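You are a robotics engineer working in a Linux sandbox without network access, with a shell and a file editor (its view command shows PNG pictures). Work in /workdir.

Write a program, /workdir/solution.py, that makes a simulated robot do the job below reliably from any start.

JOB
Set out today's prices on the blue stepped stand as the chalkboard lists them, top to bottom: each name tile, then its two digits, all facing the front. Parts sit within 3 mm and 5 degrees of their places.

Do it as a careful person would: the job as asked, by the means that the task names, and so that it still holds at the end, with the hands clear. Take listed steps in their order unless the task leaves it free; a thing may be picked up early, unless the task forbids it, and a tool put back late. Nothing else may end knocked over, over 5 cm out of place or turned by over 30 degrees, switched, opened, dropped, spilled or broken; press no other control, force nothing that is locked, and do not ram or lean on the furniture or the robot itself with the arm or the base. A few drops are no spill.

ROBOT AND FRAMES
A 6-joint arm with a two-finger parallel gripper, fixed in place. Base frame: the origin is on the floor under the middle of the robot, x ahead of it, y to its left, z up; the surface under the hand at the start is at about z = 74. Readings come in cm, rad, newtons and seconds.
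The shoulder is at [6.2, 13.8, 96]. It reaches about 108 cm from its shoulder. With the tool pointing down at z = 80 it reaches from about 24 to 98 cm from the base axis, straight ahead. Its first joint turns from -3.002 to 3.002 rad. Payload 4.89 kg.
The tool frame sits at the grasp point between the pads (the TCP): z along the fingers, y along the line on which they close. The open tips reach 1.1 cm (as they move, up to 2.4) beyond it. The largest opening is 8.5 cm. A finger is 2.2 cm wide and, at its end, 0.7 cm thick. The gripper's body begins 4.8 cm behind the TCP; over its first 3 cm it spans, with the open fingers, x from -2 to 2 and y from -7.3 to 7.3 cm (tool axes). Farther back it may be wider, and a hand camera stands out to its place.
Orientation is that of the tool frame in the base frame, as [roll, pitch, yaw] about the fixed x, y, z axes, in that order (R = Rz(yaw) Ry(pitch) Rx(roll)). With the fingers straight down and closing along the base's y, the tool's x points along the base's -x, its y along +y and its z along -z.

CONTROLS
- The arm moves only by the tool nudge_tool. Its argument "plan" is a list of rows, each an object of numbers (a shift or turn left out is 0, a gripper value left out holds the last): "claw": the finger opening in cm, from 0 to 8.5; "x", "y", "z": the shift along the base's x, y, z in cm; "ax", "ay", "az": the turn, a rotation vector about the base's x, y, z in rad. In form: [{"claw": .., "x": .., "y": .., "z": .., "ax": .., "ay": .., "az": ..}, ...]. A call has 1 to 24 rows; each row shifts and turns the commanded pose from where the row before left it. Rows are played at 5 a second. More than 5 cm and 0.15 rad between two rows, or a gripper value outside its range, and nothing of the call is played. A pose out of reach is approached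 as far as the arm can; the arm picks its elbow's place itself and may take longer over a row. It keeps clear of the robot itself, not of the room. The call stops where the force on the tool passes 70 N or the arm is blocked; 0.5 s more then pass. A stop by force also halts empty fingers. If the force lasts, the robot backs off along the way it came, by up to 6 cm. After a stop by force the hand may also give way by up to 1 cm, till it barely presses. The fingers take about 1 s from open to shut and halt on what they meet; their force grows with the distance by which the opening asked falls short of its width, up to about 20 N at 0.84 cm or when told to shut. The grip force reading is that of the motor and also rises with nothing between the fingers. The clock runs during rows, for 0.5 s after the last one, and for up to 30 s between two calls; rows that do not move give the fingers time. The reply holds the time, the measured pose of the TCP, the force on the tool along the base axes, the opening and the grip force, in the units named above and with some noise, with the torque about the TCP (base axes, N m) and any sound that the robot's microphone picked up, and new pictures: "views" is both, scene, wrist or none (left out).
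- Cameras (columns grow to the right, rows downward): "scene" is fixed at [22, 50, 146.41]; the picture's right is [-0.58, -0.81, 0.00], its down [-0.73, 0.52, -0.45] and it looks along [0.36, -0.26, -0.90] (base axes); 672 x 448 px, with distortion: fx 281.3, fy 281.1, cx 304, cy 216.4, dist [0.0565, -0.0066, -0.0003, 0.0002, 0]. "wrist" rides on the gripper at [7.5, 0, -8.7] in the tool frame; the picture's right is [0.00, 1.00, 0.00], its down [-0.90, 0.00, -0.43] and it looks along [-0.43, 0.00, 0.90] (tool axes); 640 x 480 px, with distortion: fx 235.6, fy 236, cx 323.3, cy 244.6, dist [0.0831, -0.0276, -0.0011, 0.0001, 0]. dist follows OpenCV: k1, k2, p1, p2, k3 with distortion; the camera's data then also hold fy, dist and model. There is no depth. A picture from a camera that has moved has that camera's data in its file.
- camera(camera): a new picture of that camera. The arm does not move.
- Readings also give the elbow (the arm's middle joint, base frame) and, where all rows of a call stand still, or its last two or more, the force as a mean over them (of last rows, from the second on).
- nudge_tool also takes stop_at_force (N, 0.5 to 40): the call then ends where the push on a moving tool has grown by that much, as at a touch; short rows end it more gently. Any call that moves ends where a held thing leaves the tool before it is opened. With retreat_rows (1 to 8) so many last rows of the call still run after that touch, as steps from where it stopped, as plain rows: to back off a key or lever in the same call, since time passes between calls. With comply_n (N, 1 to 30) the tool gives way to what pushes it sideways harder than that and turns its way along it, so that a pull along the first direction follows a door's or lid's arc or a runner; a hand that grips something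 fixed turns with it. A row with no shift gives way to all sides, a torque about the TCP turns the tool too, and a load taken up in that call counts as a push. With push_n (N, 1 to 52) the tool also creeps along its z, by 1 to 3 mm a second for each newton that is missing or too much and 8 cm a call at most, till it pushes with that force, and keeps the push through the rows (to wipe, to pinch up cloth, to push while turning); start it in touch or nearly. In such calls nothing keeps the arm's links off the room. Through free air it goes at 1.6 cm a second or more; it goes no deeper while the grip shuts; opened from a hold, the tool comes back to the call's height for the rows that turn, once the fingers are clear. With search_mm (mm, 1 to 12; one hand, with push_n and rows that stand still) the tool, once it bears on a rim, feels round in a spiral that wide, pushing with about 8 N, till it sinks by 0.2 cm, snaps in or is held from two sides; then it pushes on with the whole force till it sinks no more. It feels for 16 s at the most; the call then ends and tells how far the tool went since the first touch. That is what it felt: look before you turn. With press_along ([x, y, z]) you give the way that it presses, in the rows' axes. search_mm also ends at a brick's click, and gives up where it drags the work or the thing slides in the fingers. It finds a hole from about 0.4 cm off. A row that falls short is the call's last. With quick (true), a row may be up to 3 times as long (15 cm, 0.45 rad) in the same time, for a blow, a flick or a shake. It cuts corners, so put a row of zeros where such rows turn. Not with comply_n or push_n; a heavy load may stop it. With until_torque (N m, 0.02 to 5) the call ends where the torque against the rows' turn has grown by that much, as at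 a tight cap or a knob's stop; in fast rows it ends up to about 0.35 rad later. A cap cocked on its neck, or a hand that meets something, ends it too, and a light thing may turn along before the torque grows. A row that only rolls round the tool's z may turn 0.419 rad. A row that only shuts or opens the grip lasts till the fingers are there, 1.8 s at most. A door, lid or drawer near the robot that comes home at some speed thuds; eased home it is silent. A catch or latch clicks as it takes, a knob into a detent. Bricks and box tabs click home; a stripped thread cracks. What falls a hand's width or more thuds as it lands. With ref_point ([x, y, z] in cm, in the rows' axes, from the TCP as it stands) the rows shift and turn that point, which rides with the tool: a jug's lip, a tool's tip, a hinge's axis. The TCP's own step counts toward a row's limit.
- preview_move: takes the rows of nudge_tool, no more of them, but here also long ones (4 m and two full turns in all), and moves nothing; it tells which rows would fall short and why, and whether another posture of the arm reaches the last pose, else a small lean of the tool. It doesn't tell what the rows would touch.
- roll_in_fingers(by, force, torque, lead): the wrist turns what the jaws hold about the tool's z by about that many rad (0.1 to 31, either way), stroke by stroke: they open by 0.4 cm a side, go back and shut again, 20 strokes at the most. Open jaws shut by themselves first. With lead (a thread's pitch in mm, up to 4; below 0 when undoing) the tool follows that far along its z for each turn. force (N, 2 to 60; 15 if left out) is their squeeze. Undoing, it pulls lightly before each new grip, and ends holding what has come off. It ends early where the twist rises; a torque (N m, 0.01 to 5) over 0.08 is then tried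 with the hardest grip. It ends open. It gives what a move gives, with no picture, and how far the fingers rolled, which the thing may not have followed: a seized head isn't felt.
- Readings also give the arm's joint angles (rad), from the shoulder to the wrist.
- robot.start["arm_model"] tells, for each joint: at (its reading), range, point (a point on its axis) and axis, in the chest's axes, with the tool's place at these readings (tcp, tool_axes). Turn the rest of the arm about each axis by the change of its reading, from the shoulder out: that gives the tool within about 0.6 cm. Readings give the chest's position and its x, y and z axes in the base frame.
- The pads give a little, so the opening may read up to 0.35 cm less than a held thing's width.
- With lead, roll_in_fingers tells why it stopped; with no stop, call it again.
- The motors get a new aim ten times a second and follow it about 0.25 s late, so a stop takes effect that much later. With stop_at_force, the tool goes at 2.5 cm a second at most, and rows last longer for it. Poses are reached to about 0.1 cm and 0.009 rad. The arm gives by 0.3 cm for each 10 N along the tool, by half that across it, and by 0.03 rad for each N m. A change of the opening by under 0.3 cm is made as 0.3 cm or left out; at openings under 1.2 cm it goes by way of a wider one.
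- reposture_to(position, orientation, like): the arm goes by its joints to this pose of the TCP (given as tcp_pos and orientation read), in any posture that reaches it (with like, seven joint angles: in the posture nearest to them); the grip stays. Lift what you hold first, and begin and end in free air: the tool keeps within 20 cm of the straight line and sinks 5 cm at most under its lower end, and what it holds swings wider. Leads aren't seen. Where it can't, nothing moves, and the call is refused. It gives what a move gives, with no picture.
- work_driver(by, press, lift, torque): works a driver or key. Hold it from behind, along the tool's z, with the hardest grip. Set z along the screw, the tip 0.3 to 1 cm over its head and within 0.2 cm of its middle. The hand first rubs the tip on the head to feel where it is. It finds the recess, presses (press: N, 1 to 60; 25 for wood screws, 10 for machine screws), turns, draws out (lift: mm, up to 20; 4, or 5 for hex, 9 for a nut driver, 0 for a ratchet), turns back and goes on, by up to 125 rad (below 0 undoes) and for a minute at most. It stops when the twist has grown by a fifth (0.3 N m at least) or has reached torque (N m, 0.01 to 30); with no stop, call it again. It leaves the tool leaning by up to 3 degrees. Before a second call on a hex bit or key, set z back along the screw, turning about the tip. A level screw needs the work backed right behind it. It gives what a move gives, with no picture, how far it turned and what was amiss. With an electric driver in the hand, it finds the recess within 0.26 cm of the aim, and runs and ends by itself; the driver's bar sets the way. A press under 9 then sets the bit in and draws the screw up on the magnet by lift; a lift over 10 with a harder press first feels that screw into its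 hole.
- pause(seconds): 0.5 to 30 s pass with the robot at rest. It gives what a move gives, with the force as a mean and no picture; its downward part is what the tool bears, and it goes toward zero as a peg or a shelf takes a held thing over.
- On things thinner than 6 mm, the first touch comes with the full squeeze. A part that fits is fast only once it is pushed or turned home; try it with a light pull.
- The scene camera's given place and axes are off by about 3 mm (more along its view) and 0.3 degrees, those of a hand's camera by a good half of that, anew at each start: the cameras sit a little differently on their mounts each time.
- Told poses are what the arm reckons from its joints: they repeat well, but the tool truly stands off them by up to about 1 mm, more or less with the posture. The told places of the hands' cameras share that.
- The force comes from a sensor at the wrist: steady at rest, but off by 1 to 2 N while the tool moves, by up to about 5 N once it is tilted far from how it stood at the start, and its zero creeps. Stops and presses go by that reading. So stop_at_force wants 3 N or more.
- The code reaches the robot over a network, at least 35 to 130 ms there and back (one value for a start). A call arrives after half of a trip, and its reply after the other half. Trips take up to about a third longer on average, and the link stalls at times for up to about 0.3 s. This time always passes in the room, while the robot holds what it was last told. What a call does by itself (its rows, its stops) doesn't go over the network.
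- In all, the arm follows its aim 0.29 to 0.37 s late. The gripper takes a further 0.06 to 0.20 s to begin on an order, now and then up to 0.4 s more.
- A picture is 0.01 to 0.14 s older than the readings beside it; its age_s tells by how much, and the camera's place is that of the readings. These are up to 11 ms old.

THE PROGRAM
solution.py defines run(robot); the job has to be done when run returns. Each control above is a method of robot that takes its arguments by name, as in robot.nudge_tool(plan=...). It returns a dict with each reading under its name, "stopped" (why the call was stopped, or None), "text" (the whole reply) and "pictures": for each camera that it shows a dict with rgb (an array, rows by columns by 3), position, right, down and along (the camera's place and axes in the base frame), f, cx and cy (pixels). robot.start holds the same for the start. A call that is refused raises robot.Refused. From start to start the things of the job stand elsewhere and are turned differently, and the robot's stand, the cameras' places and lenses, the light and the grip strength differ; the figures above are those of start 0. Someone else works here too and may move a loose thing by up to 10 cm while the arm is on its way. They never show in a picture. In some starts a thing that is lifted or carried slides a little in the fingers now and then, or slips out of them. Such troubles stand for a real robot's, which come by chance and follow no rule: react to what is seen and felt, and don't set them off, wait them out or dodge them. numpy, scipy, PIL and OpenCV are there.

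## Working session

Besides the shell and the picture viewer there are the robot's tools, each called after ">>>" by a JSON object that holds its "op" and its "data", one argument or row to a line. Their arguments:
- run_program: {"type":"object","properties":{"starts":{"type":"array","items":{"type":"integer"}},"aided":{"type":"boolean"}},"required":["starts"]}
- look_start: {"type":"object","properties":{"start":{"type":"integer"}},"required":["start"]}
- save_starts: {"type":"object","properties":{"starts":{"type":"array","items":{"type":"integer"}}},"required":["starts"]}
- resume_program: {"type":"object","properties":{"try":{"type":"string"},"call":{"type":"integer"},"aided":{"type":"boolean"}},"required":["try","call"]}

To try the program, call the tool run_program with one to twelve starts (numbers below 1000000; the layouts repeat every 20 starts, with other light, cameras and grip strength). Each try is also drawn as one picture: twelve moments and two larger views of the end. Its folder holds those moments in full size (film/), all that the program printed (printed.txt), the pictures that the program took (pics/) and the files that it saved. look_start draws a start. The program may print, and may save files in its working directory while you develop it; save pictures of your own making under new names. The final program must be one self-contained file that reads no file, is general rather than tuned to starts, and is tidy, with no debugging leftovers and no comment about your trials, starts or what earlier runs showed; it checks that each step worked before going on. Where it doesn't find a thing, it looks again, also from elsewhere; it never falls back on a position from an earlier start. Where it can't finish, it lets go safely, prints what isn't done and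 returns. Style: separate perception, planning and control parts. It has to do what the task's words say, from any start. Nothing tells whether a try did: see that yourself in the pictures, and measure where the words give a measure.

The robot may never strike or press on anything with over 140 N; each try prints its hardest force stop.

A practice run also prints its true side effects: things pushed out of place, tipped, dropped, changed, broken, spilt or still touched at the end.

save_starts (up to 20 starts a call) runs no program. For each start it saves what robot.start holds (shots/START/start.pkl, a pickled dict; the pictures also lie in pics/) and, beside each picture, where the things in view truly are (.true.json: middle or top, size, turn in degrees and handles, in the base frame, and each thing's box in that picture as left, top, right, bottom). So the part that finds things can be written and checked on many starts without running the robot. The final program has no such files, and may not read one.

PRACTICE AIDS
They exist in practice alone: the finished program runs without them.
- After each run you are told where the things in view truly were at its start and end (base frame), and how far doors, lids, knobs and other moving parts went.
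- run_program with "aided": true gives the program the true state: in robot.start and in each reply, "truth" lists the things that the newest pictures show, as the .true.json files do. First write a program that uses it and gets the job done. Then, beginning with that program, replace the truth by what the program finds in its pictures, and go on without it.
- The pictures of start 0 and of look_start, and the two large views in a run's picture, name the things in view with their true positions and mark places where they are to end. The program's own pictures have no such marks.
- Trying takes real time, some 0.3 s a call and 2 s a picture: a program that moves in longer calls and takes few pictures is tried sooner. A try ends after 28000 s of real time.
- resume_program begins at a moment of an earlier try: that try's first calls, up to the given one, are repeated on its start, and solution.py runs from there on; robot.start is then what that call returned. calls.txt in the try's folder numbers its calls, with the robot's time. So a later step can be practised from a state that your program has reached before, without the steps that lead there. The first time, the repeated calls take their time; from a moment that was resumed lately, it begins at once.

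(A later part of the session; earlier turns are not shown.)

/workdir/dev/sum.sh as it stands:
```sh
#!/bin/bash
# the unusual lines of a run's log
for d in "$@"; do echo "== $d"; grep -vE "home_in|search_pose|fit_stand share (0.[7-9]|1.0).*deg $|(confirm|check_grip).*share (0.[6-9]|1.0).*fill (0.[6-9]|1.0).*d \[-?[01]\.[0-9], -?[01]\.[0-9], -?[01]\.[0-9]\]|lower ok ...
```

```bash
cd /workdir && ls && ls runs | tail -5 && dev/sum.sh runs/015_start9 | head -40; wc -l src/*.py
```

```text
dev
pics
runs
shots
solution.py
src
src_bak_014
start0
014_start14
014_start19
014_start2
014_start9
015_start9
== runs/015_start9
True True
True [1.6, 2.2, 0.5]
  [8] track_tile come_to/confirm d14(4, 2) share 0.13 n7 fill -1.00 BAD d [-0.4, 0.4, 0.0]mm [0.0, 0.0, 0.6]deg 
  [14] fit_rack digit 3 views share 0.72 n1079 fill 1.00 (69.57,15.11,74.00,y-32.3,U) d [0.3, 4.9, 0.0]mm [0.0, 0.0, 0.6]deg 1.0s
  [14] track_tile find_again/confirm d14(4, 2) share 0.37 n68 fill 0.51 BAD d [-0.2, -11.8, 0.0]mm [0.0, 0.0, 0.9]deg 0.5s
  [16] stray_places [(1.16, [77.0, 16.0, 76.0]), (1.17, [76.0, 19.0, 76.0])] 
  [22] solve_tile d14(4, 2) 3 views share 0.92 n161 fill 0.96 (75.62,18.52,77.59,y147.8,up[-0.0, -0.37, 0.93]) gap -0.00 1.2s
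  [22] orient_tile (75.62,18.52,77.59,y-32.2,up[0.0, 0.37, 0.93]) False [0.0, 0.01, 0.0, 0.0] 
  [24] orient_tile (75.62,18.52,77.59,y-32.2,up[0.0, 0.37, 0.93]) True [0.94, 0.33, 0.0, 0.01] 
  [24] next_move MOVE dir d14(4, 2) t=163.5 from (75.62,18.52,77.59,y-32.2,up[0.0, 0.37, 0.93]) known True w1.4 o3.4 side 1.0 tilt 22 to None 
BRING True
  [53] lower FAILED d [0.2, -0.4, -13.9]mm [0.1, 0.1, 0.3]deg F [0.7, -0.6, -0.1] 
BRING True
BRING True
BRING True
  [101] shows_print n0(2, 0) 0.00 False 
  [101] shows_print n3(0, 0) 0.00 False 
  [101] shows_print d6(1, 1) 0.00 False 
  [101] shows_print d9(0, 1) 0.00 False 
  [101] shows_print d10(0, 2) 0.00 False 
  [101] shows_print d12(2, 2) 0.00 False 
  [101] shows_print d13(2, 1) 0.00 False 
  [101] shows_print d15(1, 2) 0.00 False 
['the first digit of line 5 is not in its slot', 'the second digit of line 5 is not in its slot']
END clock 301.0 calls 110
   228 src/10_base.py
   100 src/15_world.py
   245 src/20_views.py
   103 src/30_fixtures.py
   319 src/40_tiles.py
    54 src/45_racks.py
   156 src/50_reading.py
   111 src/60_arm.py
   394 src/65_plan.py
   111 src/70_ctl.py
   224 src/80_survey.py
   219 src/90_job.py
  2264 total
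```

```bash
cd /workdir && cat src/10_base.py src/15_world.py src/20_views.py
```

```text
"""Set out the chalkboard's prices on the stepped stand.

Lengths are in cm, angles in rad. A pose is a 4x4 matrix. In the frame of a tile, of the stand
and of the board, x runs to the reader's right, y to the back and z up.
"""
from collections import Counter
from dataclasses import dataclass, field, replace
from functools import cache
from itertools import chain, combinations, product

import cv2
import numpy as np
from scipy.ndimage import binary_fill_holes, gaussian_filter, gaussian_filter1d, maximum_filter
from scipy.optimize import linear_sum_assignment
from scipy.spatial.transform import Rotation

# =============================================================================================
# What the things and the hand look like
# =============================================================================================

TABLE_Z = 74.0

TILE_LENGTH = {"name": 10.0, "digit": 3.6}
TILE_THICK, TILE_HIGH = 1.4, 5.6

# A rack's origin is on the table under its middle.
RACK_LONG, RACK_DEEP, RACK_FLOOR, RACK_HIGH = 25.0, 17.5, 0.6, 1.6
GROOVES, GROOVE_WIDE, RAIL_WIDE = (-7.0, 0.0, 7.0), 1.7, 0.9
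RACK_PLACES = {"name": (-6.5, 6.5), "digit": (-9.9, -3.3, 3.3, 9.9)}

# The stand's origin is the middle of the rim of its lowest name slot.
STEPS, STEP_DEEP, STEP_RISE = 5, 4.4, 2.2
STAND_LEFT, STAND_RIGHT, STAND_MIDDLE = -6.3, 18.7, (6.2, 8.8, 4.4)
SLOTS = (("name", 0.0), ("digit", 8.2), ("digit", 12.8))
RIM_OVER_TABLE, RIM_MARGIN, SLOT_DEEP = 3.0, 0.163, 1.4

# The board's origin is the middle of its slate.
SLATE_WIDE, SLATE_HIGH, BOARD_FRAME = 36.0, 30.0, 1.2
BOARD_LEAN, SLATE_OVER_TABLE = np.radians(24.0), 15.85

CAMERA_IN_TOOL = np.array([7.5, 0.0, -8.7])
CAMERA_PITCH = np.radians(25.5)
FULL_OPEN = 8.5


def tip_reach(opening):
    """How far the finger tips stand beyond the TCP."""
    return 2.4 - 1.3 * (max(opening, 0) / FULL_OPEN) ** 2.3


def hand_parts(opening):
    """Corners of the convex pieces of the palm and, after it, the fingers, in the tool frame."""
    pad, tip = opening / 2, tip_reach(opening)
    parts = [box_corners((-2.0, -4.0, -9.0), (2.0, 4.0, -6.4))]
    for side in (-1, 1):
        finger = box_corners((-1.1, pad, tip - 3.8), (1.1, pad + 1.3, tip))
        joint = box_corners((-1.9, pad, tip - 6.4), (1.9, pad + 1.3, tip - 4.0))
        outer = box_corners((-1.3, pad, tip - 5.9), (1.3, pad + 3.2, tip - 4.6))
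        root = box_corners((-1.9, 0.7, -9.0), (1.9, 2.0, -8.0))
        knuckle = box_corners((-0.9, 5.0, -9.5), (0.9, 6.9, -7.5))
        parts += [np.vstack(group) * (1, side, 1) for group in
                  ((finger,), (joint, outer), (joint, root), (outer, knuckle))]
    return parts


# =============================================================================================
# Geometry
# =============================================================================================

X_AXIS, Y_AXIS, Z_AXIS = np.eye(3)


def make_pose(position=(0, 0, 0), rotation=np.eye(3)):
    """One pose or, given stacks of positions or rotations, a stack of them."""
    stack = np.broadcast_shapes(np.shape(position)[:-1], np.shape(rotation)[:-2])
    pose = np.zeros(stack + (4, 4))
    pose[..., :3, :3], pose[..., :3, 3], pose[..., 3, 3] = rotation, position, 1.0
    return pose


def turn(axis, angle):
    return Rotation.from_euler(axis, angle).as_matrix()


def upright(x, y, z, yaw):
    return make_pose((x, y, z), turn("z", yaw))


def shifted(pose, offset):
    """The pose moved along its own axes."""
    return pose @ make_pose(offset)


def raised(pose, height):
    return make_pose((0, 0, height)) @ pose


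def perturbed(pose, change):
    """The pose moved by change[:3] and turned by the vector change[3:], in its own axes."""
    change = np.asarray(change, float)
    return pose @ make_pose(change[..., :3], Rotation.from_rotvec(change[..., 3:]).as_matrix())


def carry(pose, points):
    return np.asarray(points, float) @ pose[:3, :3].T + pose[:3, 3]


def yaw_of(pose):
    return np.arctan2(pose[1, 0], pose[0, 0])


def wrap(angle):
    return (angle + np.pi) % (2 * np.pi) - np.pi


def unit(vectors):
    return vectors / np.maximum(np.linalg.norm(vectors, axis=-1, keepdims=True), 1e-9)


def apart(a, b):
    return np.linalg.norm(a[:3, 3] - b[:3, 3])


def turned(a, b):
    return Rotation.from_matrix(a[:3, :3] @ b[:3, :3].T).magnitude()


def agree(a, b, distance, degrees):
    return apart(a, b) < distance and turned(a, b) < np.radians(degrees)


def lowest_point(poses, half):
    return poses[..., 2, 3] - np.abs(poses[..., 2, :3]) @ half


def grid(xs, ys, zs):
    return np.stack(np.meshgrid(xs, ys, zs, indexing="ij"), -1).reshape(-1, 3).astype(float)


def box_corners(low, high):
    return grid(*zip(low, high))


def tile_size(kind):
    return np.array([TILE_LENGTH[kind], TILE_THICK, TILE_HIGH])


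def slot_rim(step, column):
    """Middle of a slot's rim in the stand's frame; step 0 is the lowest."""
    return np.array([SLOTS[column][1], step * STEP_DEEP, step * STEP_RISE])


def seated_pose(stand, step, column):
    return shifted(stand, slot_rim(step, column) + (0, 0, TILE_HIGH / 2 - SLOT_DEEP))


def slate_pose(board):
    """The slate's own frame: its face is the plane y = 0."""
    return board @ make_pose(rotation=turn("x", -BOARD_LEAN))


def tool_pose(reply):
    return make_pose(reply["tcp_pos"], Rotation.from_euler("xyz", reply["orientation"]).as_matrix())


class Boxes:
    """A set of boxes, each with a pose and half sizes."""

    def __init__(self, poses=(), halves=()):
        self.poses = np.reshape(poses, (-1, 4, 4))
        self.halves = np.reshape(halves, (-1, 3))

    @classmethod
    def spanning(cls, limits):
        """Boxes along the axes, from (low corner, high corner) pairs."""
        limits = np.sort(np.array(limits, float), axis=1)
        return cls([make_pose(pair.mean(0)) for pair in limits], (limits[:, 1] - limits[:, 0]) / 2)

    def __add__(self, other):
        return Boxes(np.r_[self.poses, other.poses], np.r_[self.halves, other.halves])

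    def at(self, poses):
        """The set carried to one pose or, one copy after the other, to several."""
        poses = np.reshape(poses, (-1, 1, 4, 4))
        return Boxes(poses @ self.poses, np.tile(self.halves, (len(poses), 1)))

    def grown(self, margin):
        return Boxes(self.poses, self.halves + margin)

    def near(self, point, reach):
        local = np.einsum("nij,ni->nj", self.poses[:, :3, :3], point - self.poses[:, :3, 3])
        close = np.linalg.norm(np.maximum(np.abs(local) - self.halves, 0), axis=1) < reach
        return Boxes(self.poses[close], self.halves[close])

    def first_hit(self, eye, rays):
        """After how many of its own lengths each ray from `eye` meets a box."""
        hits = np.full(len(rays), np.inf)
        for pose, half in zip(self.poses, self.halves):
            origin, ways = (eye - pose[:3, 3]) @ pose[:3, :3], rays @ pose[:3, :3] + 1e-12
            middle, width = -origin / ways, half / np.abs(ways)
            enter, leave = (middle - width).max(1), (middle + width).min(1)
            hits = np.where((enter < leave) & (enter > 0), np.minimum(hits, enter), hits)
        return hits

    def gaps(self, other, enough=3.0):
        """For each box, its least distance from the other set, up to `enough`; below 0 inside."""
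        offsets = self.poses[None, :, :3, 3] - other.poses[:, None, :3, 3]
        local = np.abs(offsets @ other.poses[:, :3, :3]) - other.halves[:, None]
        rough = np.linalg.norm(np.maximum(local, 0), axis=2)
        theirs, mine = np.nonzero(rough < np.linalg.norm(self.halves, axis=1) + enough)
        a, b = (poses[:, :3, :3].transpose(0, 2, 1) for poses in
                (self.poses[mine], other.poses[theirs]))
        crossed = np.cross(a[:, :, None], b[:, None, :]).reshape(-1, 9, 3)
        axes = np.concatenate([a, b, unit(crossed)], 1)
        spans = sum((np.abs(axes @ sides.transpose(0, 2, 1)) * halves[:, None]).sum(2)
                    for sides, halves in ((a, self.halves[mine]), (b, other.halves[theirs])))
        along = np.abs((axes * offsets[theirs, mine][:, None]).sum(2)) - spans
        along[np.linalg.norm(axes, axis=2) < 0.5] = -np.inf
        gaps = np.full(len(self.poses), float(enough))
        np.minimum.at(gaps, mine, along.max(1, initial=-np.inf))
        return gaps

    def room(self, poses, obstacles, enough=3.0):
        """The set's least distance from the obstacles when it is at each of these poses."""
        poses = np.reshape(poses, (-1, 4, 4))
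        gaps = [self.at(batch).gaps(obstacles, enough)
                for batch in np.array_split(poses, len(poses) // 200 + 1)]
        return np.concatenate(gaps).reshape(len(poses), len(self.poses)).min(1)


# =============================================================================================
# The world as far as it is known
# =============================================================================================

TABLE_BOXES = Boxes.spanning([((-100, -200, TABLE_Z - 50), (250, 200, TABLE_Z))])
STAND_BOXES = Boxes.spanning(
    [((STAND_LEFT, (step - 0.5) * STEP_DEEP, -RIM_OVER_TABLE),
      (STAND_RIGHT, (step + 0.5) * STEP_DEEP, step * STEP_RISE)) for step in range(STEPS)]
    + [((STAND_LEFT - 2.3, 7.7, -RIM_OVER_TABLE), (STAND_RIGHT + 2.3, 9.9, 0.5 - RIM_OVER_TABLE))])
RACK_BOXES = Boxes.spanning(
    [((-RACK_LONG / 2, -RACK_DEEP / 2, 0), (RACK_LONG / 2, RACK_DEEP / 2, RACK_FLOOR))]
    + [((-RACK_LONG / 2, y + side * GROOVE_WIDE / 2, 0),
        (RACK_LONG / 2, y + side * (GROOVE_WIDE / 2 + RAIL_WIDE), RACK_HIGH))
       for y in GROOVES for side in (-1, 1)])
BOARD_BOXES = (Boxes([shifted(slate_pose(np.eye(4)), (0, 0.3, 0))],
                     [(SLATE_WIDE / 2 + BOARD_FRAME, 1.0, SLATE_HIGH / 2 + BOARD_FRAME)])
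               + Boxes.spanning([((x - 0.8, -10.0, -SLATE_OVER_TABLE), (x + 0.8, 10.5, -13.6))
                                 for x in (-11.0, 11.0)]))


@dataclass(eq=False)
class Tile:
    kind: str
    place: np.ndarray               # where it stands at first, in the frame of its rack
    slot: tuple = None              # its step and column on the stand; None for a spare tile
    pose: np.ndarray = None         # None while it is in the hand or mislaid
    last_seen: np.ndarray = None    # where to look for it when it is mislaid
    up_known: bool = True           # False where it may really be upside down
    paint: np.ndarray = None        # how common each colour is on it
    print: np.ndarray = None        # picture of the ink on its face

    @property
    def half(self):
        return tile_size(self.kind) / 2

    def box(self, pose=None):
        return Boxes(self.pose if pose is None else pose, self.half)

    def mislay(self, place):
        self.pose, self.last_seen = None, np.array(place)

    def stands_at(self, pose, distance=0.5, degrees=6):
        return self.pose is not None and self.up_known and agree(self.pose, pose, distance, degrees)


@dataclass
class World:
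    stand: np.ndarray = None
    board: np.ndarray = None
    racks: dict = field(default_factory=dict)
    tiles: list = field(default_factory=list)
    backdrop: np.ndarray = None     # how common each colour is around the tiles

    def home(self, tile):
        return shifted(self.racks[tile.kind], tile.place)

    def goal(self, tile):
        return self.home(tile) if tile.slot is None else seated_pose(self.stand, *tile.slot)

    def in_place(self, tile):
        """Whether a tile stands in its slot or, being spare, about where it stood at first."""
        return tile.stands_at(self.goal(tile), *((0.5, 6) if tile.slot else (2.5, 20)))

    def in_rack(self, kind):
        return [tile for tile in self.tiles if tile.kind == kind and tile.stands_at(self.home(tile))]

    def move_stand(self, pose):
        """Give the stand, and with it the tiles set on it, a new pose."""
        riders = [tile for tile in self.tiles if tile.slot and self.in_place(tile)]
        self.stand = pose
        for tile in riders:
            tile.pose = self.goal(tile)

    def tile_boxes(self, without=None):
        return sum((other.box() for other in self.others(without)), Boxes())

    def others(self, tile=None):
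        return [other for other in self.tiles if other is not tile and other.pose is not None]

    def look_alikes(self, tile):
        return sum((other.box() for other in self.others(tile)
                    if other.kind == tile.kind == "digit"), Boxes())

    def things(self, without=None):
        """All that stands on the table."""
        boxes = RACK_BOXES.at(list(self.racks.values()))
        for shape, pose in ((STAND_BOXES, self.stand), (BOARD_BOXES, self.board)):
            if pose is not None:
                boxes += shape.at(pose)
        return boxes + self.tile_boxes(without)

    def boxes(self, without=None):
        return TABLE_BOXES + self.things(without)

    def has_room(self, tile, pose):
        """Whether a tile can be at this pose, sunk in nothing but a slot."""
        hard = TABLE_BOXES + RACK_BOXES.at(list(self.racks.values())) + self.tile_boxes(tile)
        return tile.box(pose).gaps(hard)[0] > -0.45

# =============================================================================================
# Perception: pictures, pose search and edge fitting
# =============================================================================================

class View:
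    """A picture and its camera. `mount` corrects the told place of a hand camera."""

    def __init__(self, picture, hidden_by=(), mount=None):
        self.image = np.asarray(picture["rgb"], np.float32)
        axes = np.array([picture["right"], picture["down"], picture["along"]], float).T
        self.told = make_pose(picture["position"], Rotation.from_matrix(axes).as_matrix())
        self.focal = np.array([picture["f"], picture.get("fy", picture["f"])], float)
        self.centre = np.array([picture["cx"], picture["cy"]], float)
        self.dist = np.array(picture.get("dist", np.zeros(5)), float)
        self.set_mount(np.zeros(6) if mount is None else mount)
        self.free = np.ones(self.image.shape[:2], np.float32)
        for corners in hidden_by:
            self.hide(corners, margin=2)

    def set_mount(self, mount):
        self.pose = perturbed(self.told, mount)
        self.eye = self.pose[:3, 3]

    def project(self, points):
        local = (np.asarray(points, float) - self.eye) @ self.pose[:3, :3]
        ideal = local[..., :2] / np.maximum(local[..., 2:], 1e-3)
        x, y = ideal[..., 0], ideal[..., 1]
        k1, k2, p1, p2, k3 = self.dist
        r2 = np.minimum(x * x + y * y, 3.0)
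        gain = 1 + r2 * (k1 + r2 * (k2 + r2 * k3))
        x, y = np.clip(x, -9, 9), np.clip(y, -9, 9)
        bent = np.stack([x * gain + 2 * p1 * x * y + p2 * (r2 + 2 * x * x),
                         y * gain + 2 * p2 * x * y + p1 * (r2 + 2 * y * y)], -1)
        return bent * self.focal + self.centre

    def rays(self, pixels):
        matrix = np.array([[self.focal[0], 0, self.centre[0]],
                           [0, self.focal[1], self.centre[1]], [0, 0, 1]])
        ideal = cv2.undistortPoints(np.asarray(pixels, float).reshape(-1, 1, 2), matrix, self.dist)
        return np.c_[ideal[:, 0], np.ones(len(ideal))] @ self.pose[:3, :3].T

    def on_level(self, pixels, z):
        rays = self.rays(pixels)
        return self.eye + rays * (z - self.eye[2]) / np.minimum(rays[:, 2:], -1e-3)

    def pixel_grid(self, step):
        rows, columns = (np.arange((step - 1) / 2, size, step) for size in self.free.shape)
        return np.stack(np.meshgrid(columns, rows), -1)

    def outline(self, points):
        return cv2.convexHull(np.round(self.project(points)).astype(np.int32))

    def hide(self, corners, margin=1):
        """Mark what lies behind this convex body as unseen."""
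        hull = self.outline(corners)
        cv2.fillConvexPoly(self.free, hull, 0)
        cv2.polylines(self.free, [hull], True, 0, 2 * margin + 1)

    def sample(self, points, layer=None):
        return sample_pixels(self.image if layer is None else layer, self.project(points))

    def sees(self, points):
        return self.sample(points, self.free) > 0.99

    def in_sight(self, points, boxes):
        return boxes.first_hit(self.eye, points - self.eye) > 1


def sample_pixels(layer, pixels, blend=cv2.INTER_LINEAR):
    shape = pixels.shape[:-1]
    count = pixels.size // 2
    table = np.resize(pixels.astype(np.float32), (count // 256 + 1, 256, 2))
    values = cv2.remap(layer, table, None, blend).reshape((-1,) + layer.shape[2:])
    return values[:count].reshape(shape + layer.shape[2:])


def plane_points(pose, xs, zs, y=0.0):
    """Points of an upright plane of a thing, laid out as a picture read from the front."""
    x, z = np.meshgrid(xs, zs)
    return carry(pose, np.stack([x, np.full_like(x, y), z], -1))


def level_points(xs, ys, z):
    x, y = np.meshgrid(xs, ys)
    return np.stack([x, y, np.full_like(x, z)], -1)


def ramp(values, low, high):
    return np.clip((values - low) / (high - low), 0, 1).astype(np.float32)


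ALL_ROUND = np.radians(np.arange(-180, 180, 5))
WORK_MIDDLE, WORK_REACH = (65.0, 5.0), 70.0


def search_pose(views, layers, template, z, middle, reach, yaws, cell):
    """Best upright pose at height z for a template, a list of (points, weights).

    Each view's layer is laid on the levels of the template's points, so that trying all places
    at one yaw is a sum of shifted maps. Returns the score and the pose.
    """
    points = np.vstack([group for group, _ in template])
    weights = np.concatenate([np.full(len(group), weight / len(group))
                              for group, weight in template])
    border = int(np.linalg.norm(points[:, :2], axis=1).max() / cell) + 2
    count = 2 * int(reach / cell) + 1
    offsets = (np.arange(count + 2 * border) - border - count // 2) * cell
    levels, level_of = np.unique(np.round(points[:, 2], 1), return_inverse=True)
    maps = []
    for level in levels:
        plane = level_points(middle[0] + offsets, middle[1] + offsets, z + level)
        total = sum(view.sample(plane, layer * view.free) for view, layer in zip(views, layers))
        seen = sum(view.sample(plane, view.free) for view in views)
        maps.append(total / np.maximum(seen, 1.0))
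    best = (-np.inf, None)
    for yaw in yaws:
        cells = np.round(points @ turn("z", yaw).T / cell).astype(int)[:, :2] + border
        score = np.zeros((count, count), np.float32)
        for (i, j), level, weight in zip(cells, level_of, weights):
            score += np.float32(weight) * maps[level][j:j + count, i:i + count]
        row, column = np.unravel_index(score.argmax(), score.shape)
        if score[row, column] > best[0]:
            best = (float(score[row, column]), upright(middle[0] + offsets[border + column],
                                                       middle[1] + offsets[border + row], z, yaw))
    return best


def rectangle_marks(centre, first, second, half_sizes, spacing, keep=0.85):
    """Points on a rectangle's sides, with the sides' directions and outward normals."""
    marks = []
    for along, across, (half, off) in ((first, second, half_sizes),
                                       (second, first, half_sizes[::-1])):
        steps = np.linspace(-keep, keep, max(3, int(2 * half / spacing))) * half
        for side in (-1, 1):
            marks += [(centre + t * along + side * off * across, along, side * across)
                      for t in steps]
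    return np.array(marks)


PROFILE_STEP, EDGE_NOISE = 0.25, 1.0
MOUNT_SLACK = [0.2] * 3 + [0.004] * 3


def edge_profiles(view, marks, span):
    """The picture across each mark, from inside to outside, `span` pixels either way."""
    pixels = view.project(marks[:, 0])
    along = unit(view.project(marks[:, 0] + 0.05 * marks[:, 1]) - pixels)
    normals = np.c_[-along[:, 1], along[:, 0]]
    outward = view.project(marks[:, 0] + 0.05 * marks[:, 2]) - pixels
    normals *= np.where((normals * outward).sum(1) < 0, -1, 1)[:, None]
    offsets = np.arange(-span, span + 0.01, PROFILE_STEP)
    lines = pixels[:, None] + offsets[None, :, None] * normals[:, None]
    profiles = sum(sample_pixels(view.image, lines + shift * along[:, None], cv2.INTER_CUBIC)
                   for shift in (-1, 0, 1)) / 3
    return profiles, sample_pixels(view.free, lines) > 0.99, offsets, pixels, normals


def find_edges(view, marks, span, respond, least):
    """For each mark, the place near it where `respond` peaks. Returns found, pixels, normals."""
    profiles, seen, offsets, pixels, normals = edge_profiles(view, marks, span + 2.5)
    response = respond(profiles)
    clear = maximum_filter(~seen, size=(1, int(3 / PROFILE_STEP))) == 0
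    peaks = (response >= np.roll(response, 1, 1)) & (response > np.roll(response, -1, 1))
    usable = peaks & clear & (np.abs(offsets) <= span) & (response > least)
    ranked = np.where(usable, np.sqrt(np.abs(response)) * np.exp(-0.5 * (offsets / span) ** 2), 0)
    rows, at = np.arange(len(marks)), ranked.argmax(1).clip(1, len(offsets) - 2)
    before, peak, after = (response[rows, at + k] for k in (-1, 0, 1))
    fine = 0.5 * (before - after) / np.minimum(before - 2 * peak + after, -1e-9)
    found = np.where(clear[:, len(offsets) // 2], ranked.max(1) > 0, -1)
    return found, pixels + (offsets[at] + fine.clip(-1, 1) * PROFILE_STEP)[:, None] * normals, normals


def slope(profiles, order=1):
    return gaussian_filter1d(profiles, 0.7 / PROFILE_STEP, axis=1, order=order,
                             mode="nearest") / PROFILE_STEP ** order


def carry_marks(pose, marks):
    return np.stack([carry(pose, marks[:, 0]), marks[:, 1] @ pose[:3, :3].T,
                     marks[:, 2] @ pose[:3, :3].T], 1)


@dataclass
class Fit:
    pose: np.ndarray
    marks: np.ndarray       # the marks that lie on an edge
    seen: int               # how many marks are in sight
    mount: np.ndarray = None
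    fill: float = 1.0       # how well the paint inside the outline agrees, from -1 to 1

    @property
    def matched(self):
        return len(self.marks)

    @property
    def share(self):
        return self.matched / max(self.seen, 1)

    @property
    def good(self):
        return self.matched >= 12 and self.fill > 0 and self.share > 0.6 - 0.25 * self.fill


def fit_pose(views, pose, marks_for, respond, least, spans, slack, mount=None):
    """Move a pose till its marks lie on the pictures' edges.

    marks_for(view, pose) gives the marks in the thing's frame. `slack` says how far the pose
    may move along and about each of its axes. With `mount`, the hand camera's mounting is
    fitted too.
    """
    slack = np.r_[slack, [] if mount is None else MOUNT_SLACK]
    loose = np.flatnonzero(slack)
    change = np.r_[np.zeros(6), [] if mount is None else mount]

    def placed(values):
        change[loose] = values * slack[loose]
        if mount is not None:
            for view in views:
                view.set_mount(change[6:])
        return perturbed(pose, change[:6])

    def misses(values):
        now = placed(values)
        return np.concatenate([((view.project(carry(now, marks[:, 0])) - pixels) * normals).sum(1)
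                               for view, marks, (_, pixels, normals) in zip(views, sets, edges)])

    values = change[loose] / slack[loose]
    for span in spans:
        now = placed(values)
        sets = [marks_for(view, now) for view in views]
        edges = [find_edges(view, carry_marks(now, marks), span, respond, least)
                 for view, marks in zip(views, sets)]
        found = np.concatenate([edge[0] for edge in edges])
        errors = misses(values)
        slopes = np.array([misses(values + 0.01 * way) - errors for way in np.eye(len(loose))]).T * 100
        step = np.zeros(len(loose))
        for scale in span * np.array([0.8, 0.5, 0.3, 0.2, 0.2, 0.2]):
            trust = (found == 1) / (1 + ((errors + slopes @ step) / scale) ** 2) ** 2
            weighted = slopes.T * trust / EDGE_NOISE ** 2
            step = -np.linalg.solve(weighted @ slopes + np.eye(len(loose)), weighted @ errors + values)
        values = values + step
    matched = (found == 1) & (np.abs(misses(values)) < 0.8)
    return Fit(placed(values), np.concatenate(sets)[matched], int((found >= 0).sum()),
               None if mount is None else change[6:].copy())
```

```bash
cd /workdir && cat /tmp/body.py; cat src/30_fixtures.py src/40_tiles.py
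```

```text
rack=world.racks['digit'];yaw=yaw_of(rack)
p=make_pose(carry(rack,(3.5,11.0,2.4+.35)),hand_rotation(yaw))
print(arm.go(raised(p,12),0.0),arm.follow([p],stride=1.,stop_at_force=6))
print(arm.follow([make_pose(rack[:3,:3]@(0,-7.5,0))@p],stride=.4,stop_at_force=25),arm.reply['wrist_force'])
arm.follow([make_pose(rack[:3,:3]@(0,1,0))@arm.aim]);arm.follow([raised(arm.aim,14)])
for t in undone(world)[:4]: print('BRING',setter.bring(t))
surveyor.inspect()
print([describe(t) for t in undone(world)][-2:])


# =============================================================================================
# Perception: the stand
# =============================================================================================

def blueness(image):
    red, green, blue = np.moveaxis(image + 8, -1, 0)
    return ramp(blue / red, 1.5, 2.0) * ramp(blue / green, 1.2, 1.45) * ramp(blue, 40, 65)


def rim_marks(slots):
    return np.vstack([rectangle_marks(slot_rim(step, column), X_AXIS, Y_AXIS,
                                      tile_size(SLOTS[column][0])[:2] / 2 + RIM_MARGIN, 0.8, 0.7)
                      for step, column in slots])


ALL_SLOTS = [(step, column) for step in range(STEPS) for column in range(len(SLOTS))]


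def find_stand(views):
    """A rough pose of the stand from its blue treads and dark slots, or None."""
    tread, slots, beside = [], [], []
    for step in range(STEPS):
        y, z = step * STEP_DEEP, step * STEP_RISE
        tread += [grid(np.linspace(STAND_LEFT + 1, STAND_RIGHT - 1, 7), [y - 1.6, y + 1.6], [z])]
        slots += [grid([-4, -2, 0, 2, 4, 7.4, 9, 12, 13.6], [y], [z])]
        beside += [grid([STAND_LEFT - 1.5, STAND_RIGHT + 1.5], [y], [z])]
    template = [(np.vstack(tread), 1.0), (np.vstack(slots), -0.7), (np.vstack(beside), -0.3)]
    layers = [blueness(view.image) for view in views]
    z = TABLE_Z + RIM_OVER_TABLE
    _, pose = search_pose(views, layers, template, z, WORK_MIDDLE, WORK_REACH, ALL_ROUND, 0.8)
    score, pose = search_pose(views, layers, template, z, pose[:2, 3], 3.0,
                              yaw_of(pose) + np.radians(np.arange(-8, 8.1, 1)), 0.2)
    return pose if score > 0.45 else None


def centre_stand(views, pose):
    """The pose nearby at which the slots' white rims match these close views best."""
    marks = rim_marks(ALL_SLOTS)
    holes = [slot_rim(step, column) + grid([-1, 0, 1], [0], [0]) * (TILE_LENGTH[kind] / 2 - 0.5)
             for step in range(STEPS) for column, (kind, _) in enumerate(SLOTS)]
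    template = [(marks[::2, 0], 1.0), (marks[marks[:, 1, 1] > 0.5, 0], 1.0), (np.vstack(holes), -1.0)]
    layers = [ramp(cv2.morphologyEx(view.image.min(2), cv2.MORPH_TOPHAT, np.ones((7, 7))), 20, 70)
              for view in views]
    return search_pose(views, layers, template, pose[2, 3], pose[:2, 3], 5.0,
                       yaw_of(pose) + np.radians(np.arange(-6, 6.1)), 0.2)[1]


def rim_response(profiles):
    return -slope(profiles.min(2), order=2)


def fit_stand(views, pose, spans, slack, cover, mount=None):
    """Fit the stand by those rims of its slots that it and the boxes in `cover` leave in sight."""
    marks = rim_marks(ALL_SLOTS)
    solid = cover.grown(0.12) + STAND_BOXES.at(pose).grown(-0.1)
    return fit_pose(views, pose, lambda view, now: marks[view.in_sight(carry(pose, marks[:, 0]), solid)],
                    rim_response, 6.0, spans, slack, mount)


# =============================================================================================
# Perception: the board
# =============================================================================================

def slateness(image):
    red, green, blue = np.moveaxis(cv2.GaussianBlur(image, (0, 0), 0.8) + 4, -1, 0)
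    return (ramp(green / red, 1.0, 1.1) * ramp(green / red, 1.9, 1.6)
            * ramp(blue / green, 0.7, 0.8) * ramp(blue / green, 1.25, 1.12)
            * ramp(green, 20, 32) * ramp(green, 150, 120))


def woodness(image):
    red, green, blue = np.moveaxis(image + 4, -1, 0)
    return ramp(red / blue, 1.15, 1.35) * ramp(red / green, 1.8, 1.5) * ramp(red, 60, 100)


def find_board(views):
    """A rough pose of the board from its dark slate in a wooden frame, or None."""
    lean = slate_pose(np.eye(4))
    wide, high = SLATE_WIDE / 2, SLATE_HIGH / 2
    heights = np.linspace(1 - high, high - 1, 6)
    slate = np.vstack([grid([1 - wide, 3, 6, wide - 1], [0], heights),
                       grid([-12, -8, -4, 0, 10, 14], [0], heights[[0, -1]])])
    frame = np.vstack([grid([-wide - 0.8, wide + 0.8], [0], heights),
                       grid(np.linspace(-wide, wide, 6), [0], [-high - 0.8, high + 0.8])])
    template = [(carry(lean, slate), 1.0), (carry(lean, frame), -0.6)]
    layers = [slateness(view.image) - 0.5 * woodness(view.image) for view in views]
    z = TABLE_Z + SLATE_OVER_TABLE
    facing_robot = np.radians(np.arange(-180, 21, 5))
    _, pose = search_pose(views, layers, template, z, (85.0, 0.0), WORK_REACH, facing_robot, 0.8)
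    score, pose = search_pose(views, layers, template, z, pose[:2, 3], 4.0,
                              yaw_of(pose) + np.radians(np.arange(-8, 8.1, 1)), 0.25)
    return pose if score > 0.3 else None


def fit_board(views, pose):
    marks = carry_marks(slate_pose(np.eye(4)), rectangle_marks(
        np.zeros(3), X_AXIS, Z_AXIS, (SLATE_WIDE / 2, SLATE_HIGH / 2), 1.0, 0.95))
    return fit_pose(views, pose, lambda view, now: marks,
                    lambda profiles: slope(profiles[..., 0] - 0.6 * profiles[..., 2]), 5.0,
                    (12, 8, 4, 2), (3, 3, 0.5, 0.02, 0.01, 0.15))



# =============================================================================================
# Perception: tiles
# =============================================================================================

COLOUR_BINS = (90, 20, 20)
BOX_CORNERS = box_corners((-1, -1, -1), (1, 1, 1))
BOX_EDGES = np.array([(i, i | bit) for i in range(8) for bit in (1, 2, 4) if not i & bit])
EDGE_ALONG = np.diff(BOX_CORNERS[BOX_EDGES], axis=1)[:, 0] / 2
EDGE_SIDES = BOX_CORNERS[BOX_EDGES].mean(1)
EDGE_ROUNDING, EDGE_WAYS = 0.16, 8
EDGE_WORTH = (1, 3, 1)      # along each axis: the short edges tell best where a tile ends
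SAGS = (-0.4, -0.2, 0.15, 0.3, 0.45, 0.6, 0.75, 0.9, 1.1)
DISC = cv2.getStructuringElement(cv2.MORPH_ELLIPSE, (5, 5))


def colour_bins(colours):
    """The bins of hue, saturation and log brightness that a table of colours falls in."""
    hsv = cv2.cvtColor(np.clip(colours, 0, 255).astype(np.float32) / 255, cv2.COLOR_RGB2HSV)
    hsv[..., 0] /= 360
    hsv[..., 2] = 1 + np.log(hsv[..., 2].clip(0.05)) / 3
    return tuple(np.moveaxis((hsv.clip(0, 0.999) * COLOUR_BINS).astype(int), -1, 0))


def colour_shares(colours):
    counts = np.zeros(COLOUR_BINS)
    np.add.at(counts, colour_bins(colours[None]), 1 / len(colours))
    return gaussian_filter(counts, 0.6, mode=("wrap", "nearest", "nearest"))


def backdrop_colours(views, world):
    """How often each colour is seen on and around the table, tiles aside."""
    tiles = world.tile_boxes().grown(0.4)
    colours = []
    for view in views:
        pixels = view.pixel_grid(4).reshape(-1, 2)
        near = np.linalg.norm(view.on_level(pixels, TABLE_Z) - world.stand[:3, 3], axis=1) < 45
        pixels = pixels[near & np.isinf(tiles.first_hit(view.eye, view.rays(pixels)))]
        colours.append(sample_pixels(view.image, pixels[sample_pixels(view.free, pixels) > 0.99]))
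    return colour_shares(np.vstack(colours))


def paint_colours(views, tile, world):
    """How often each colour is to be expected on a tile, in any shade and glare."""
    blank = grid(np.linspace(-0.85, 0.85, 9), [-1, 0, 1], [0.85, 1])
    points = carry(tile.pose, blank[(blank[:, 1] == 0) == (blank[:, 2] == 1)] * tile.half)
    solid = world.boxes(tile) + tile.box().grown(-0.02)
    seen = np.vstack([view.sample(points[view.sees(points) & view.in_sight(points, solid)])
                      for view in views])
    random, count = np.random.default_rng(0), 60000
    light = (seen[random.integers(len(seen), size=count)] / 255) ** 2.2
    light *= np.exp(random.normal(0.1, 0.7, (count, 1)) + random.normal(0, 0.08, (count, 3)))
    glare = np.exp(random.normal(-4.5, 1.8, (count, 1))).clip(0, 0.85)
    light += glare * np.exp(random.normal(0, 0.06, (count, 3)))
    return colour_shares(255 * light ** (1 / 2.2) + random.normal(0, 2, (count, 3)))


def paint_evidence(view, tile, world):
    """For each pixel, from -1 (something else) to 1 (this tile's paint)."""
    rivals = [other.paint for other in world.tiles
              if other is not tile and "name" in (tile.kind, other.kind)]
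    odds = tile.paint / (world.backdrop + 0.7 * np.max(rivals, 0) + 4e-6)
    table = np.clip(np.log(odds + 1e-3) / 1.5, -1, 1).astype(np.float32)
    colours = cv2.GaussianBlur(view.image, (0, 0), 0.6)
    evidence = table[colour_bins(colours)]
    blown_out = (colours.min(2) > 200) & (np.median(colours, 2) > 248)
    return np.where(blown_out, evidence.clip(0), evidence)


def paint_patches(view, tile, world):
    """paint_evidence without thin lines, and with the ink filled in."""
    solid = cv2.morphologyEx(paint_evidence(view, tile, world), cv2.MORPH_OPEN, DISC)
    return np.where(binary_fill_holes(solid > 0), np.maximum(solid, 0.3), solid)


def edge_support(view, where):
    """For each of EDGE_WAYS directions, a picture of how near an edge running that way is."""
    smooth = cv2.GaussianBlur(view.image, (0, 0), 0.8)
    slopes = np.stack([cv2.Sobel(smooth, cv2.CV_16S, *order) for order in ((1, 0), (0, 1))])
    on_edge = where & (cv2.Canny(*slopes, 18, 30, L2gradient=True) > 0)
    doubled = ((slopes[0] + 1j * slopes[1])[on_edge] ** 2).sum(1)
    layers = []
    for way in np.arange(EDGE_WAYS) * np.pi / EDGE_WAYS:
        clear = np.ones(on_edge.shape, np.uint8)
        clear[on_edge] = np.abs(np.angle(-doubled * np.exp(-2j * way))) > 0.75
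        distance = cv2.distanceTransform(clear, cv2.DIST_L2, 3).clip(0, 99)
        layers.append(1 / (1 + (distance / 1.6) ** 2))
    return np.array(layers)


class TileSearch:
    """Scores tile poses near a place by the paint inside their outlines and by their edges."""

    def __init__(self, views, tile, world, place, reach, expected=Boxes()):
        self.views, self.half = views, tile.half
        self.paints, self.sums, self.edges = [], [], []
        solid = world.boxes(tile)
        alike = world.look_alikes(tile).grown(0.1)
        for view in views:
            distance = np.linalg.norm(place - view.eye)
            pixels = view.pixel_grid(2)
            rays = unit(view.rays(pixels))
            near = np.linalg.norm(np.cross(rays, place - view.eye), axis=1) < reach
            depth, twin, own = np.zeros((3, len(rays)))
            depth[near] = solid.first_hit(view.eye, rays[near]).clip(0, 1e3)
            twin[near] = alike.first_hit(view.eye, rays[near])
            own[near] = expected.first_hit(view.eye, rays[near])
            on_table = view.eye[2] + rays[:, 2] * depth < TABLE_Z + 0.05
            behind = np.where(np.isfinite(own), own < depth, ramp(depth - distance, -3, 1))
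            unclaimed, unhidden = (
                view.free * cv2.resize(values.reshape(pixels.shape[:2]).astype(np.float32),
                                       view.free.shape[::-1])
                for values in (twin > depth, np.maximum(on_table, behind)))
            paint = paint_patches(view, tile, world)
            support = edge_support(view, cv2.dilate(paint, None) > -0.5) - 0.4
            paint *= np.where(paint > 0, unclaimed, unhidden)
            self.paints.append(cv2.GaussianBlur(paint, (0, 0), 1.0))
            self.edges.append(np.vstack(support * np.where(support > 0, view.free, unhidden)))
            self.sums.append(np.cumsum(self.paints[-1], 1) * (distance / view.focal[0]) ** 2)

    @staticmethod
    def enclosed(ends, running):
        """The sum of a layer inside each outline, from its running sums along the rows."""
        top, bottom = ends[..., 1].min((1, 2)), ends[..., 1].max((1, 2))
        rows = top[:, None] + (bottom - top)[:, None] * np.linspace(0.02, 0.98, 25, dtype="f")
        first, way = ends[:, :, :1], ends[:, :, 1:] - ends[:, :, :1]
        share = (rows[:, None] - first[..., 1]) / (way[..., 1] + 1e-4)
        columns = np.where(np.abs(share - 0.5) <= 0.5, first[..., 0] + share * way[..., 0], np.nan)
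        sides = np.nan_to_num([np.fmin.reduce(columns, 1), np.fmax.reduce(columns, 1)]) - 0.5
        values = sample_pixels(running, np.stack([sides.clip(0, running.shape[1] - 1),
                                                  np.stack([rows, rows])], -1))
        return (values[1] - values[0]).mean(1) * (bottom - top)

    def edge_ends(self, view, poses):
        corners = (BOX_CORNERS * (self.half - 0.04)) @ poses[:, :3, :3].transpose(0, 2, 1)
        return view.project(corners + poses[:, None, :3, 3]).astype(np.float32)[:, BOX_EDGES]

    def score(self, poses):
        total = -20 * (TABLE_Z - 0.15 - lowest_point(poses, self.half)).clip(0)
        for view, running, edges in zip(self.views, self.sums, self.edges):
            ends = self.edge_ends(view, poses)
            way = ends[:, :, 1] - ends[:, :, 0]
            points = ends[:, :, :1] + way[:, :, None] * np.linspace(0.15, 0.85, 6)[:, None]
            height = len(view.free)
            inside = (points[..., 1] > 0) & (points[..., 1] < height - 1)
            layer = np.round(np.arctan2(way[..., 1], way[..., 0]) / np.pi * EDGE_WAYS) % EDGE_WAYS
            points[..., 1] += height * layer[..., None]
            support = (sample_pixels(edges, points) * inside).mean(2)
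            eyes = np.einsum("nij,ni->nj", poses[:, :3, :3], view.eye - poses[:, :3, 3])
            facing = (eyes[:, None] * EDGE_SIDES - self.half > 0).sum(2)
            shown = np.choose(facing, (0, 1, 0.8)) * ramp(np.linalg.norm(way, axis=2), 3, 20)
            total += self.enclosed(ends, running) + 2.0 * (shown * support).sum(1)
        return total

    def fill(self, pose):
        """The mean paint evidence inside a pose's outline, from -1 to 1."""
        sums = np.zeros(2)
        for view, paint in zip(self.views, self.paints):
            ends = self.edge_ends(view, pose[None])
            sums += [self.enclosed(ends, np.cumsum(layer, 1))[0] for layer in (paint, np.abs(paint))]
        return sums[0] / max(sums[1], 1.0)

    def climb(self, seeds, spread, rounds=14, prefer=lambda poses: 0):
        """The best pose reached by ever smaller random steps from the best seeds."""
        random = np.random.default_rng(0)
        poses, scores = seeds, self.score(seeds) + prefer(seeds)
        for size in np.geomspace(1, 0.06, rounds):
            best = np.argsort(-scores)[:int(24 * size ** 0.6)]
            steps = random.normal(size=(len(best), 480 // len(best), 6)) * spread * size
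            steps *= random.random(steps.shape) < 0.7
            steps[:, 0] = 0
            tries = perturbed(np.repeat(poses[best], steps.shape[1], 0), steps.reshape(-1, 6))
            scores = (self.score(tries) + prefer(tries)).reshape(len(best), -1)
            poses = tries.reshape(len(best), -1, 4, 4)[np.arange(len(best)), scores.argmax(1)]
            scores = scores.max(1)
        return poses[scores.argmax()]


def tile_marks(view, pose, half, solid):
    """Marks on those edges of a tile that this view shows."""
    eye = carry(np.linalg.inv(pose), view.eye)
    marks = []
    for along, sides in zip(EDGE_ALONG, EDGE_SIDES):
        facing = ((eye * sides - half) / np.linalg.norm(eye))[sides != 0]
        middle = sides * (half - EDGE_ROUNDING)
        if facing.min() > 0.12:
            outward = unit(sides)
        elif facing.min() <= 0 < facing.max():
            outward = unit(np.cross(along, eye - middle))
            outward *= np.sign(outward @ sides)
        else:
            continue
        length = half @ along - 0.3
        marks += [(middle + EDGE_ROUNDING * outward + t * along, along, outward)
                  for t in np.linspace(-length, length, max(7, int(4 * length)))]
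    marks = np.array(marks).reshape(-1, 3, 3)
    return marks[view.in_sight(carry(pose, marks[:, 0]), solid)]


def colour_change(profiles):
    """How fast the colour changes, counted only where it leaves that of the inside."""
    inside = profiles[:, :4].mean(1, keepdims=True)
    behind = np.roll(profiles, int(1.75 / PROFILE_STEP), axis=1)
    likeness = 1 / (1 + (np.linalg.norm(behind - inside, axis=2) / 60) ** 2)
    change = np.linalg.norm(slope(profiles), axis=2)
    peaks = change >= maximum_filter(change, size=(1, 5))
    return change * np.where(maximum_filter(peaks * likeness, size=(1, 5)) > 0.4, 1, 0)


def fit_tile(views, tile, pose, world, slack):
    solid = world.boxes(tile).near(pose[:3, 3], 40.0).grown(-0.05)
    return fit_pose(views, pose, lambda view, now: tile_marks(view, now, tile.half, solid),
                    colour_change, 4.0, (2.5, 2, 1.5), slack)


def track_tile(views, tile, expected, world, wander, sags=()):
    """Fit a tile that should be at a pose, but may have wandered along and about its axes.

    It is also tried lower by each of `sags`.
    """
    wander = np.array(wander, float)
    corners = BOX_CORNERS * tile.half

    def distance(poses):
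        moves = (poses - expected)[:, :3] @ np.c_[corners, np.ones(8)].T
        return np.linalg.norm(moves, axis=1).mean(1)

    search = TileSearch(views, tile, world, expected[:3, 3], 9.0, tile.box(expected).grown(0.15))
    random = np.random.default_rng(0)
    steps = random.normal(size=(1200, 6)) * wander * random.choice([0.1, 0.4, 1.0], (1200, 1))
    found = search.climb(perturbed(expected, steps), 0.3 * wander, 12,
                         lambda poses: -0.4 * distance(poses))
    slack = np.minimum(wander, [0.2] * 3 + [0.04] * 3)
    fits = [fit_tile(views, tile, pose, world, slack)
            for pose in [expected, found] + [raised(expected, -sag) for sag in sags]]
    fits = [fit_tile(views, tile, fit.pose, world, slack) for fit in fits]
    poses = np.array([fit.pose for fit in fits])
    support = [np.abs(fit.marks[:, 1]).sum(0) @ EDGE_WORTH for fit in fits]
    fit = fits[np.argmax(support + search.score(poses) - np.minimum(9 * distance(poses), 4))]
    fit.fill = search.fill(fit.pose)
    return fit


def stray_places(view, tile, world):
    """Places where this view shows a patch of the tile's paint that no other tile explains."""
    paint = paint_patches(view, tile, world) * view.free
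    alike = world.look_alikes(tile).grown(0.3)
    for pose, half in zip(alike.poses, alike.halves):
        corners = carry(pose, BOX_CORNERS * half)
        if ((corners - view.eye) @ view.pose[:3, 2]).min() > 3:
            cv2.fillConvexPoly(paint, view.outline(corners), 0)
    size = 0.45 * tile.half[0] ** 0.5 * view.focal[0] / (view.eye[2] - TABLE_Z)
    paint = paint.clip(0)
    blobs = cv2.GaussianBlur(paint, (0, 0), size) - cv2.GaussianBlur(paint, (0, 0), 5 * size)
    rows, columns = np.nonzero((blobs > 0.3) & (blobs == maximum_filter(blobs, int(8 * size))))
    if not len(rows):
        return []
    rays = unit(view.rays(np.c_[columns, rows]))
    depths = world.boxes(tile).first_hit(view.eye, rays).clip(0, 1e3)
    places = view.eye + rays * (depths[:, None] - 1.5)
    around = cv2.GaussianBlur(paint, (0, 0), 2.5 * size) - cv2.GaussianBlur(paint, (0, 0), 8 * size)
    return [(float(blobs[row, column] + around[row, column]), place)
            for row, column, place in zip(rows, columns, places)
            if np.linalg.norm(place - tile.last_seen) < 40 and place[2] < TABLE_Z + 18]


def solve_tile(views, tile, world, place):
    """Fit a tile that lies in any way near a place. Which face is which is left open."""
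    steps = np.arange(-7, 7.1, 0.5)
    cells = place + grid(steps, steps, steps)
    search = TileSearch(views, tile, world, place, 12.0)
    votes = np.array([view.sample(cells, paint) for view, paint in zip(views, search.paints)])
    votes = (votes.mean(0) + votes.min(0)).clip(0) * (cells[:, 2] > TABLE_Z)
    votes = gaussian_filter(votes.reshape((len(steps),) * 3), 1 + tile.half[0] / 2, mode="constant")
    middle = cells[votes.argmax()]

    random = np.random.default_rng(0)
    resting = [turn("z", yaw) @ tipped for yaw in np.arange(0, np.pi, 0.1)
               for tipped in (np.eye(3), turn("x", np.pi / 2), turn("y", np.pi / 2))]
    rotations = np.r_[np.tile(resting, (12, 1, 1)), Rotation.random(3000, random).as_matrix()]
    seeds = make_pose(middle + random.normal(0, 0.5, (len(rotations), 3)), rotations)
    search = TileSearch(views, tile, world, middle, 9.0)
    pose = search.climb(seeds, np.array([0.7] * 3 + [0.25] * 3), 24)
    fit = fit_tile(views, tile, pose, world, [0.3] * 3 + [0.08] * 3)
    fit.fill = search.fill(fit.pose)
    return fit


def vertical_axis(pose):
    """Which of a pose's axes is upright; None where it leans."""
    axis = int(np.abs(pose[2, :3]).argmax())
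    return axis if abs(pose[2, axis]) > np.cos(np.radians(4)) else None


def settled(pose, half):
    """A fitted pose, made level and set on the table where it is nearly so."""
    axis = vertical_axis(pose)
    if axis is None:
        return pose
    righting = Rotation.from_rotvec(np.cross(pose[:3, axis] * np.sign(pose[2, axis]), Z_AXIS))
    pose = make_pose(pose[:3, 3], righting.as_matrix() @ pose[:3, :3])
    gap = lowest_point(pose, half) - TABLE_Z
    return raised(pose, -gap) if gap < 0.3 else pose


def resting_wander(pose):
    """How far a tile may have shifted from this pose, along and about its axes."""
    axis = vertical_axis(pose)
    if axis is None:
        return [0.15] * 3 + [0.03] * 3
    level = np.arange(3) != axis
    return np.r_[1.0 * level, 0.1 * ~level]


def gripped_wander(grip):
    """How far a tile may have slid in this grip, along and about its axes."""
    closing = np.abs(grip[:3, 1]) > 0.7
    return np.r_[np.where(closing, 0.05, 1.0), np.where(closing, 0.5, 0.005)]
```

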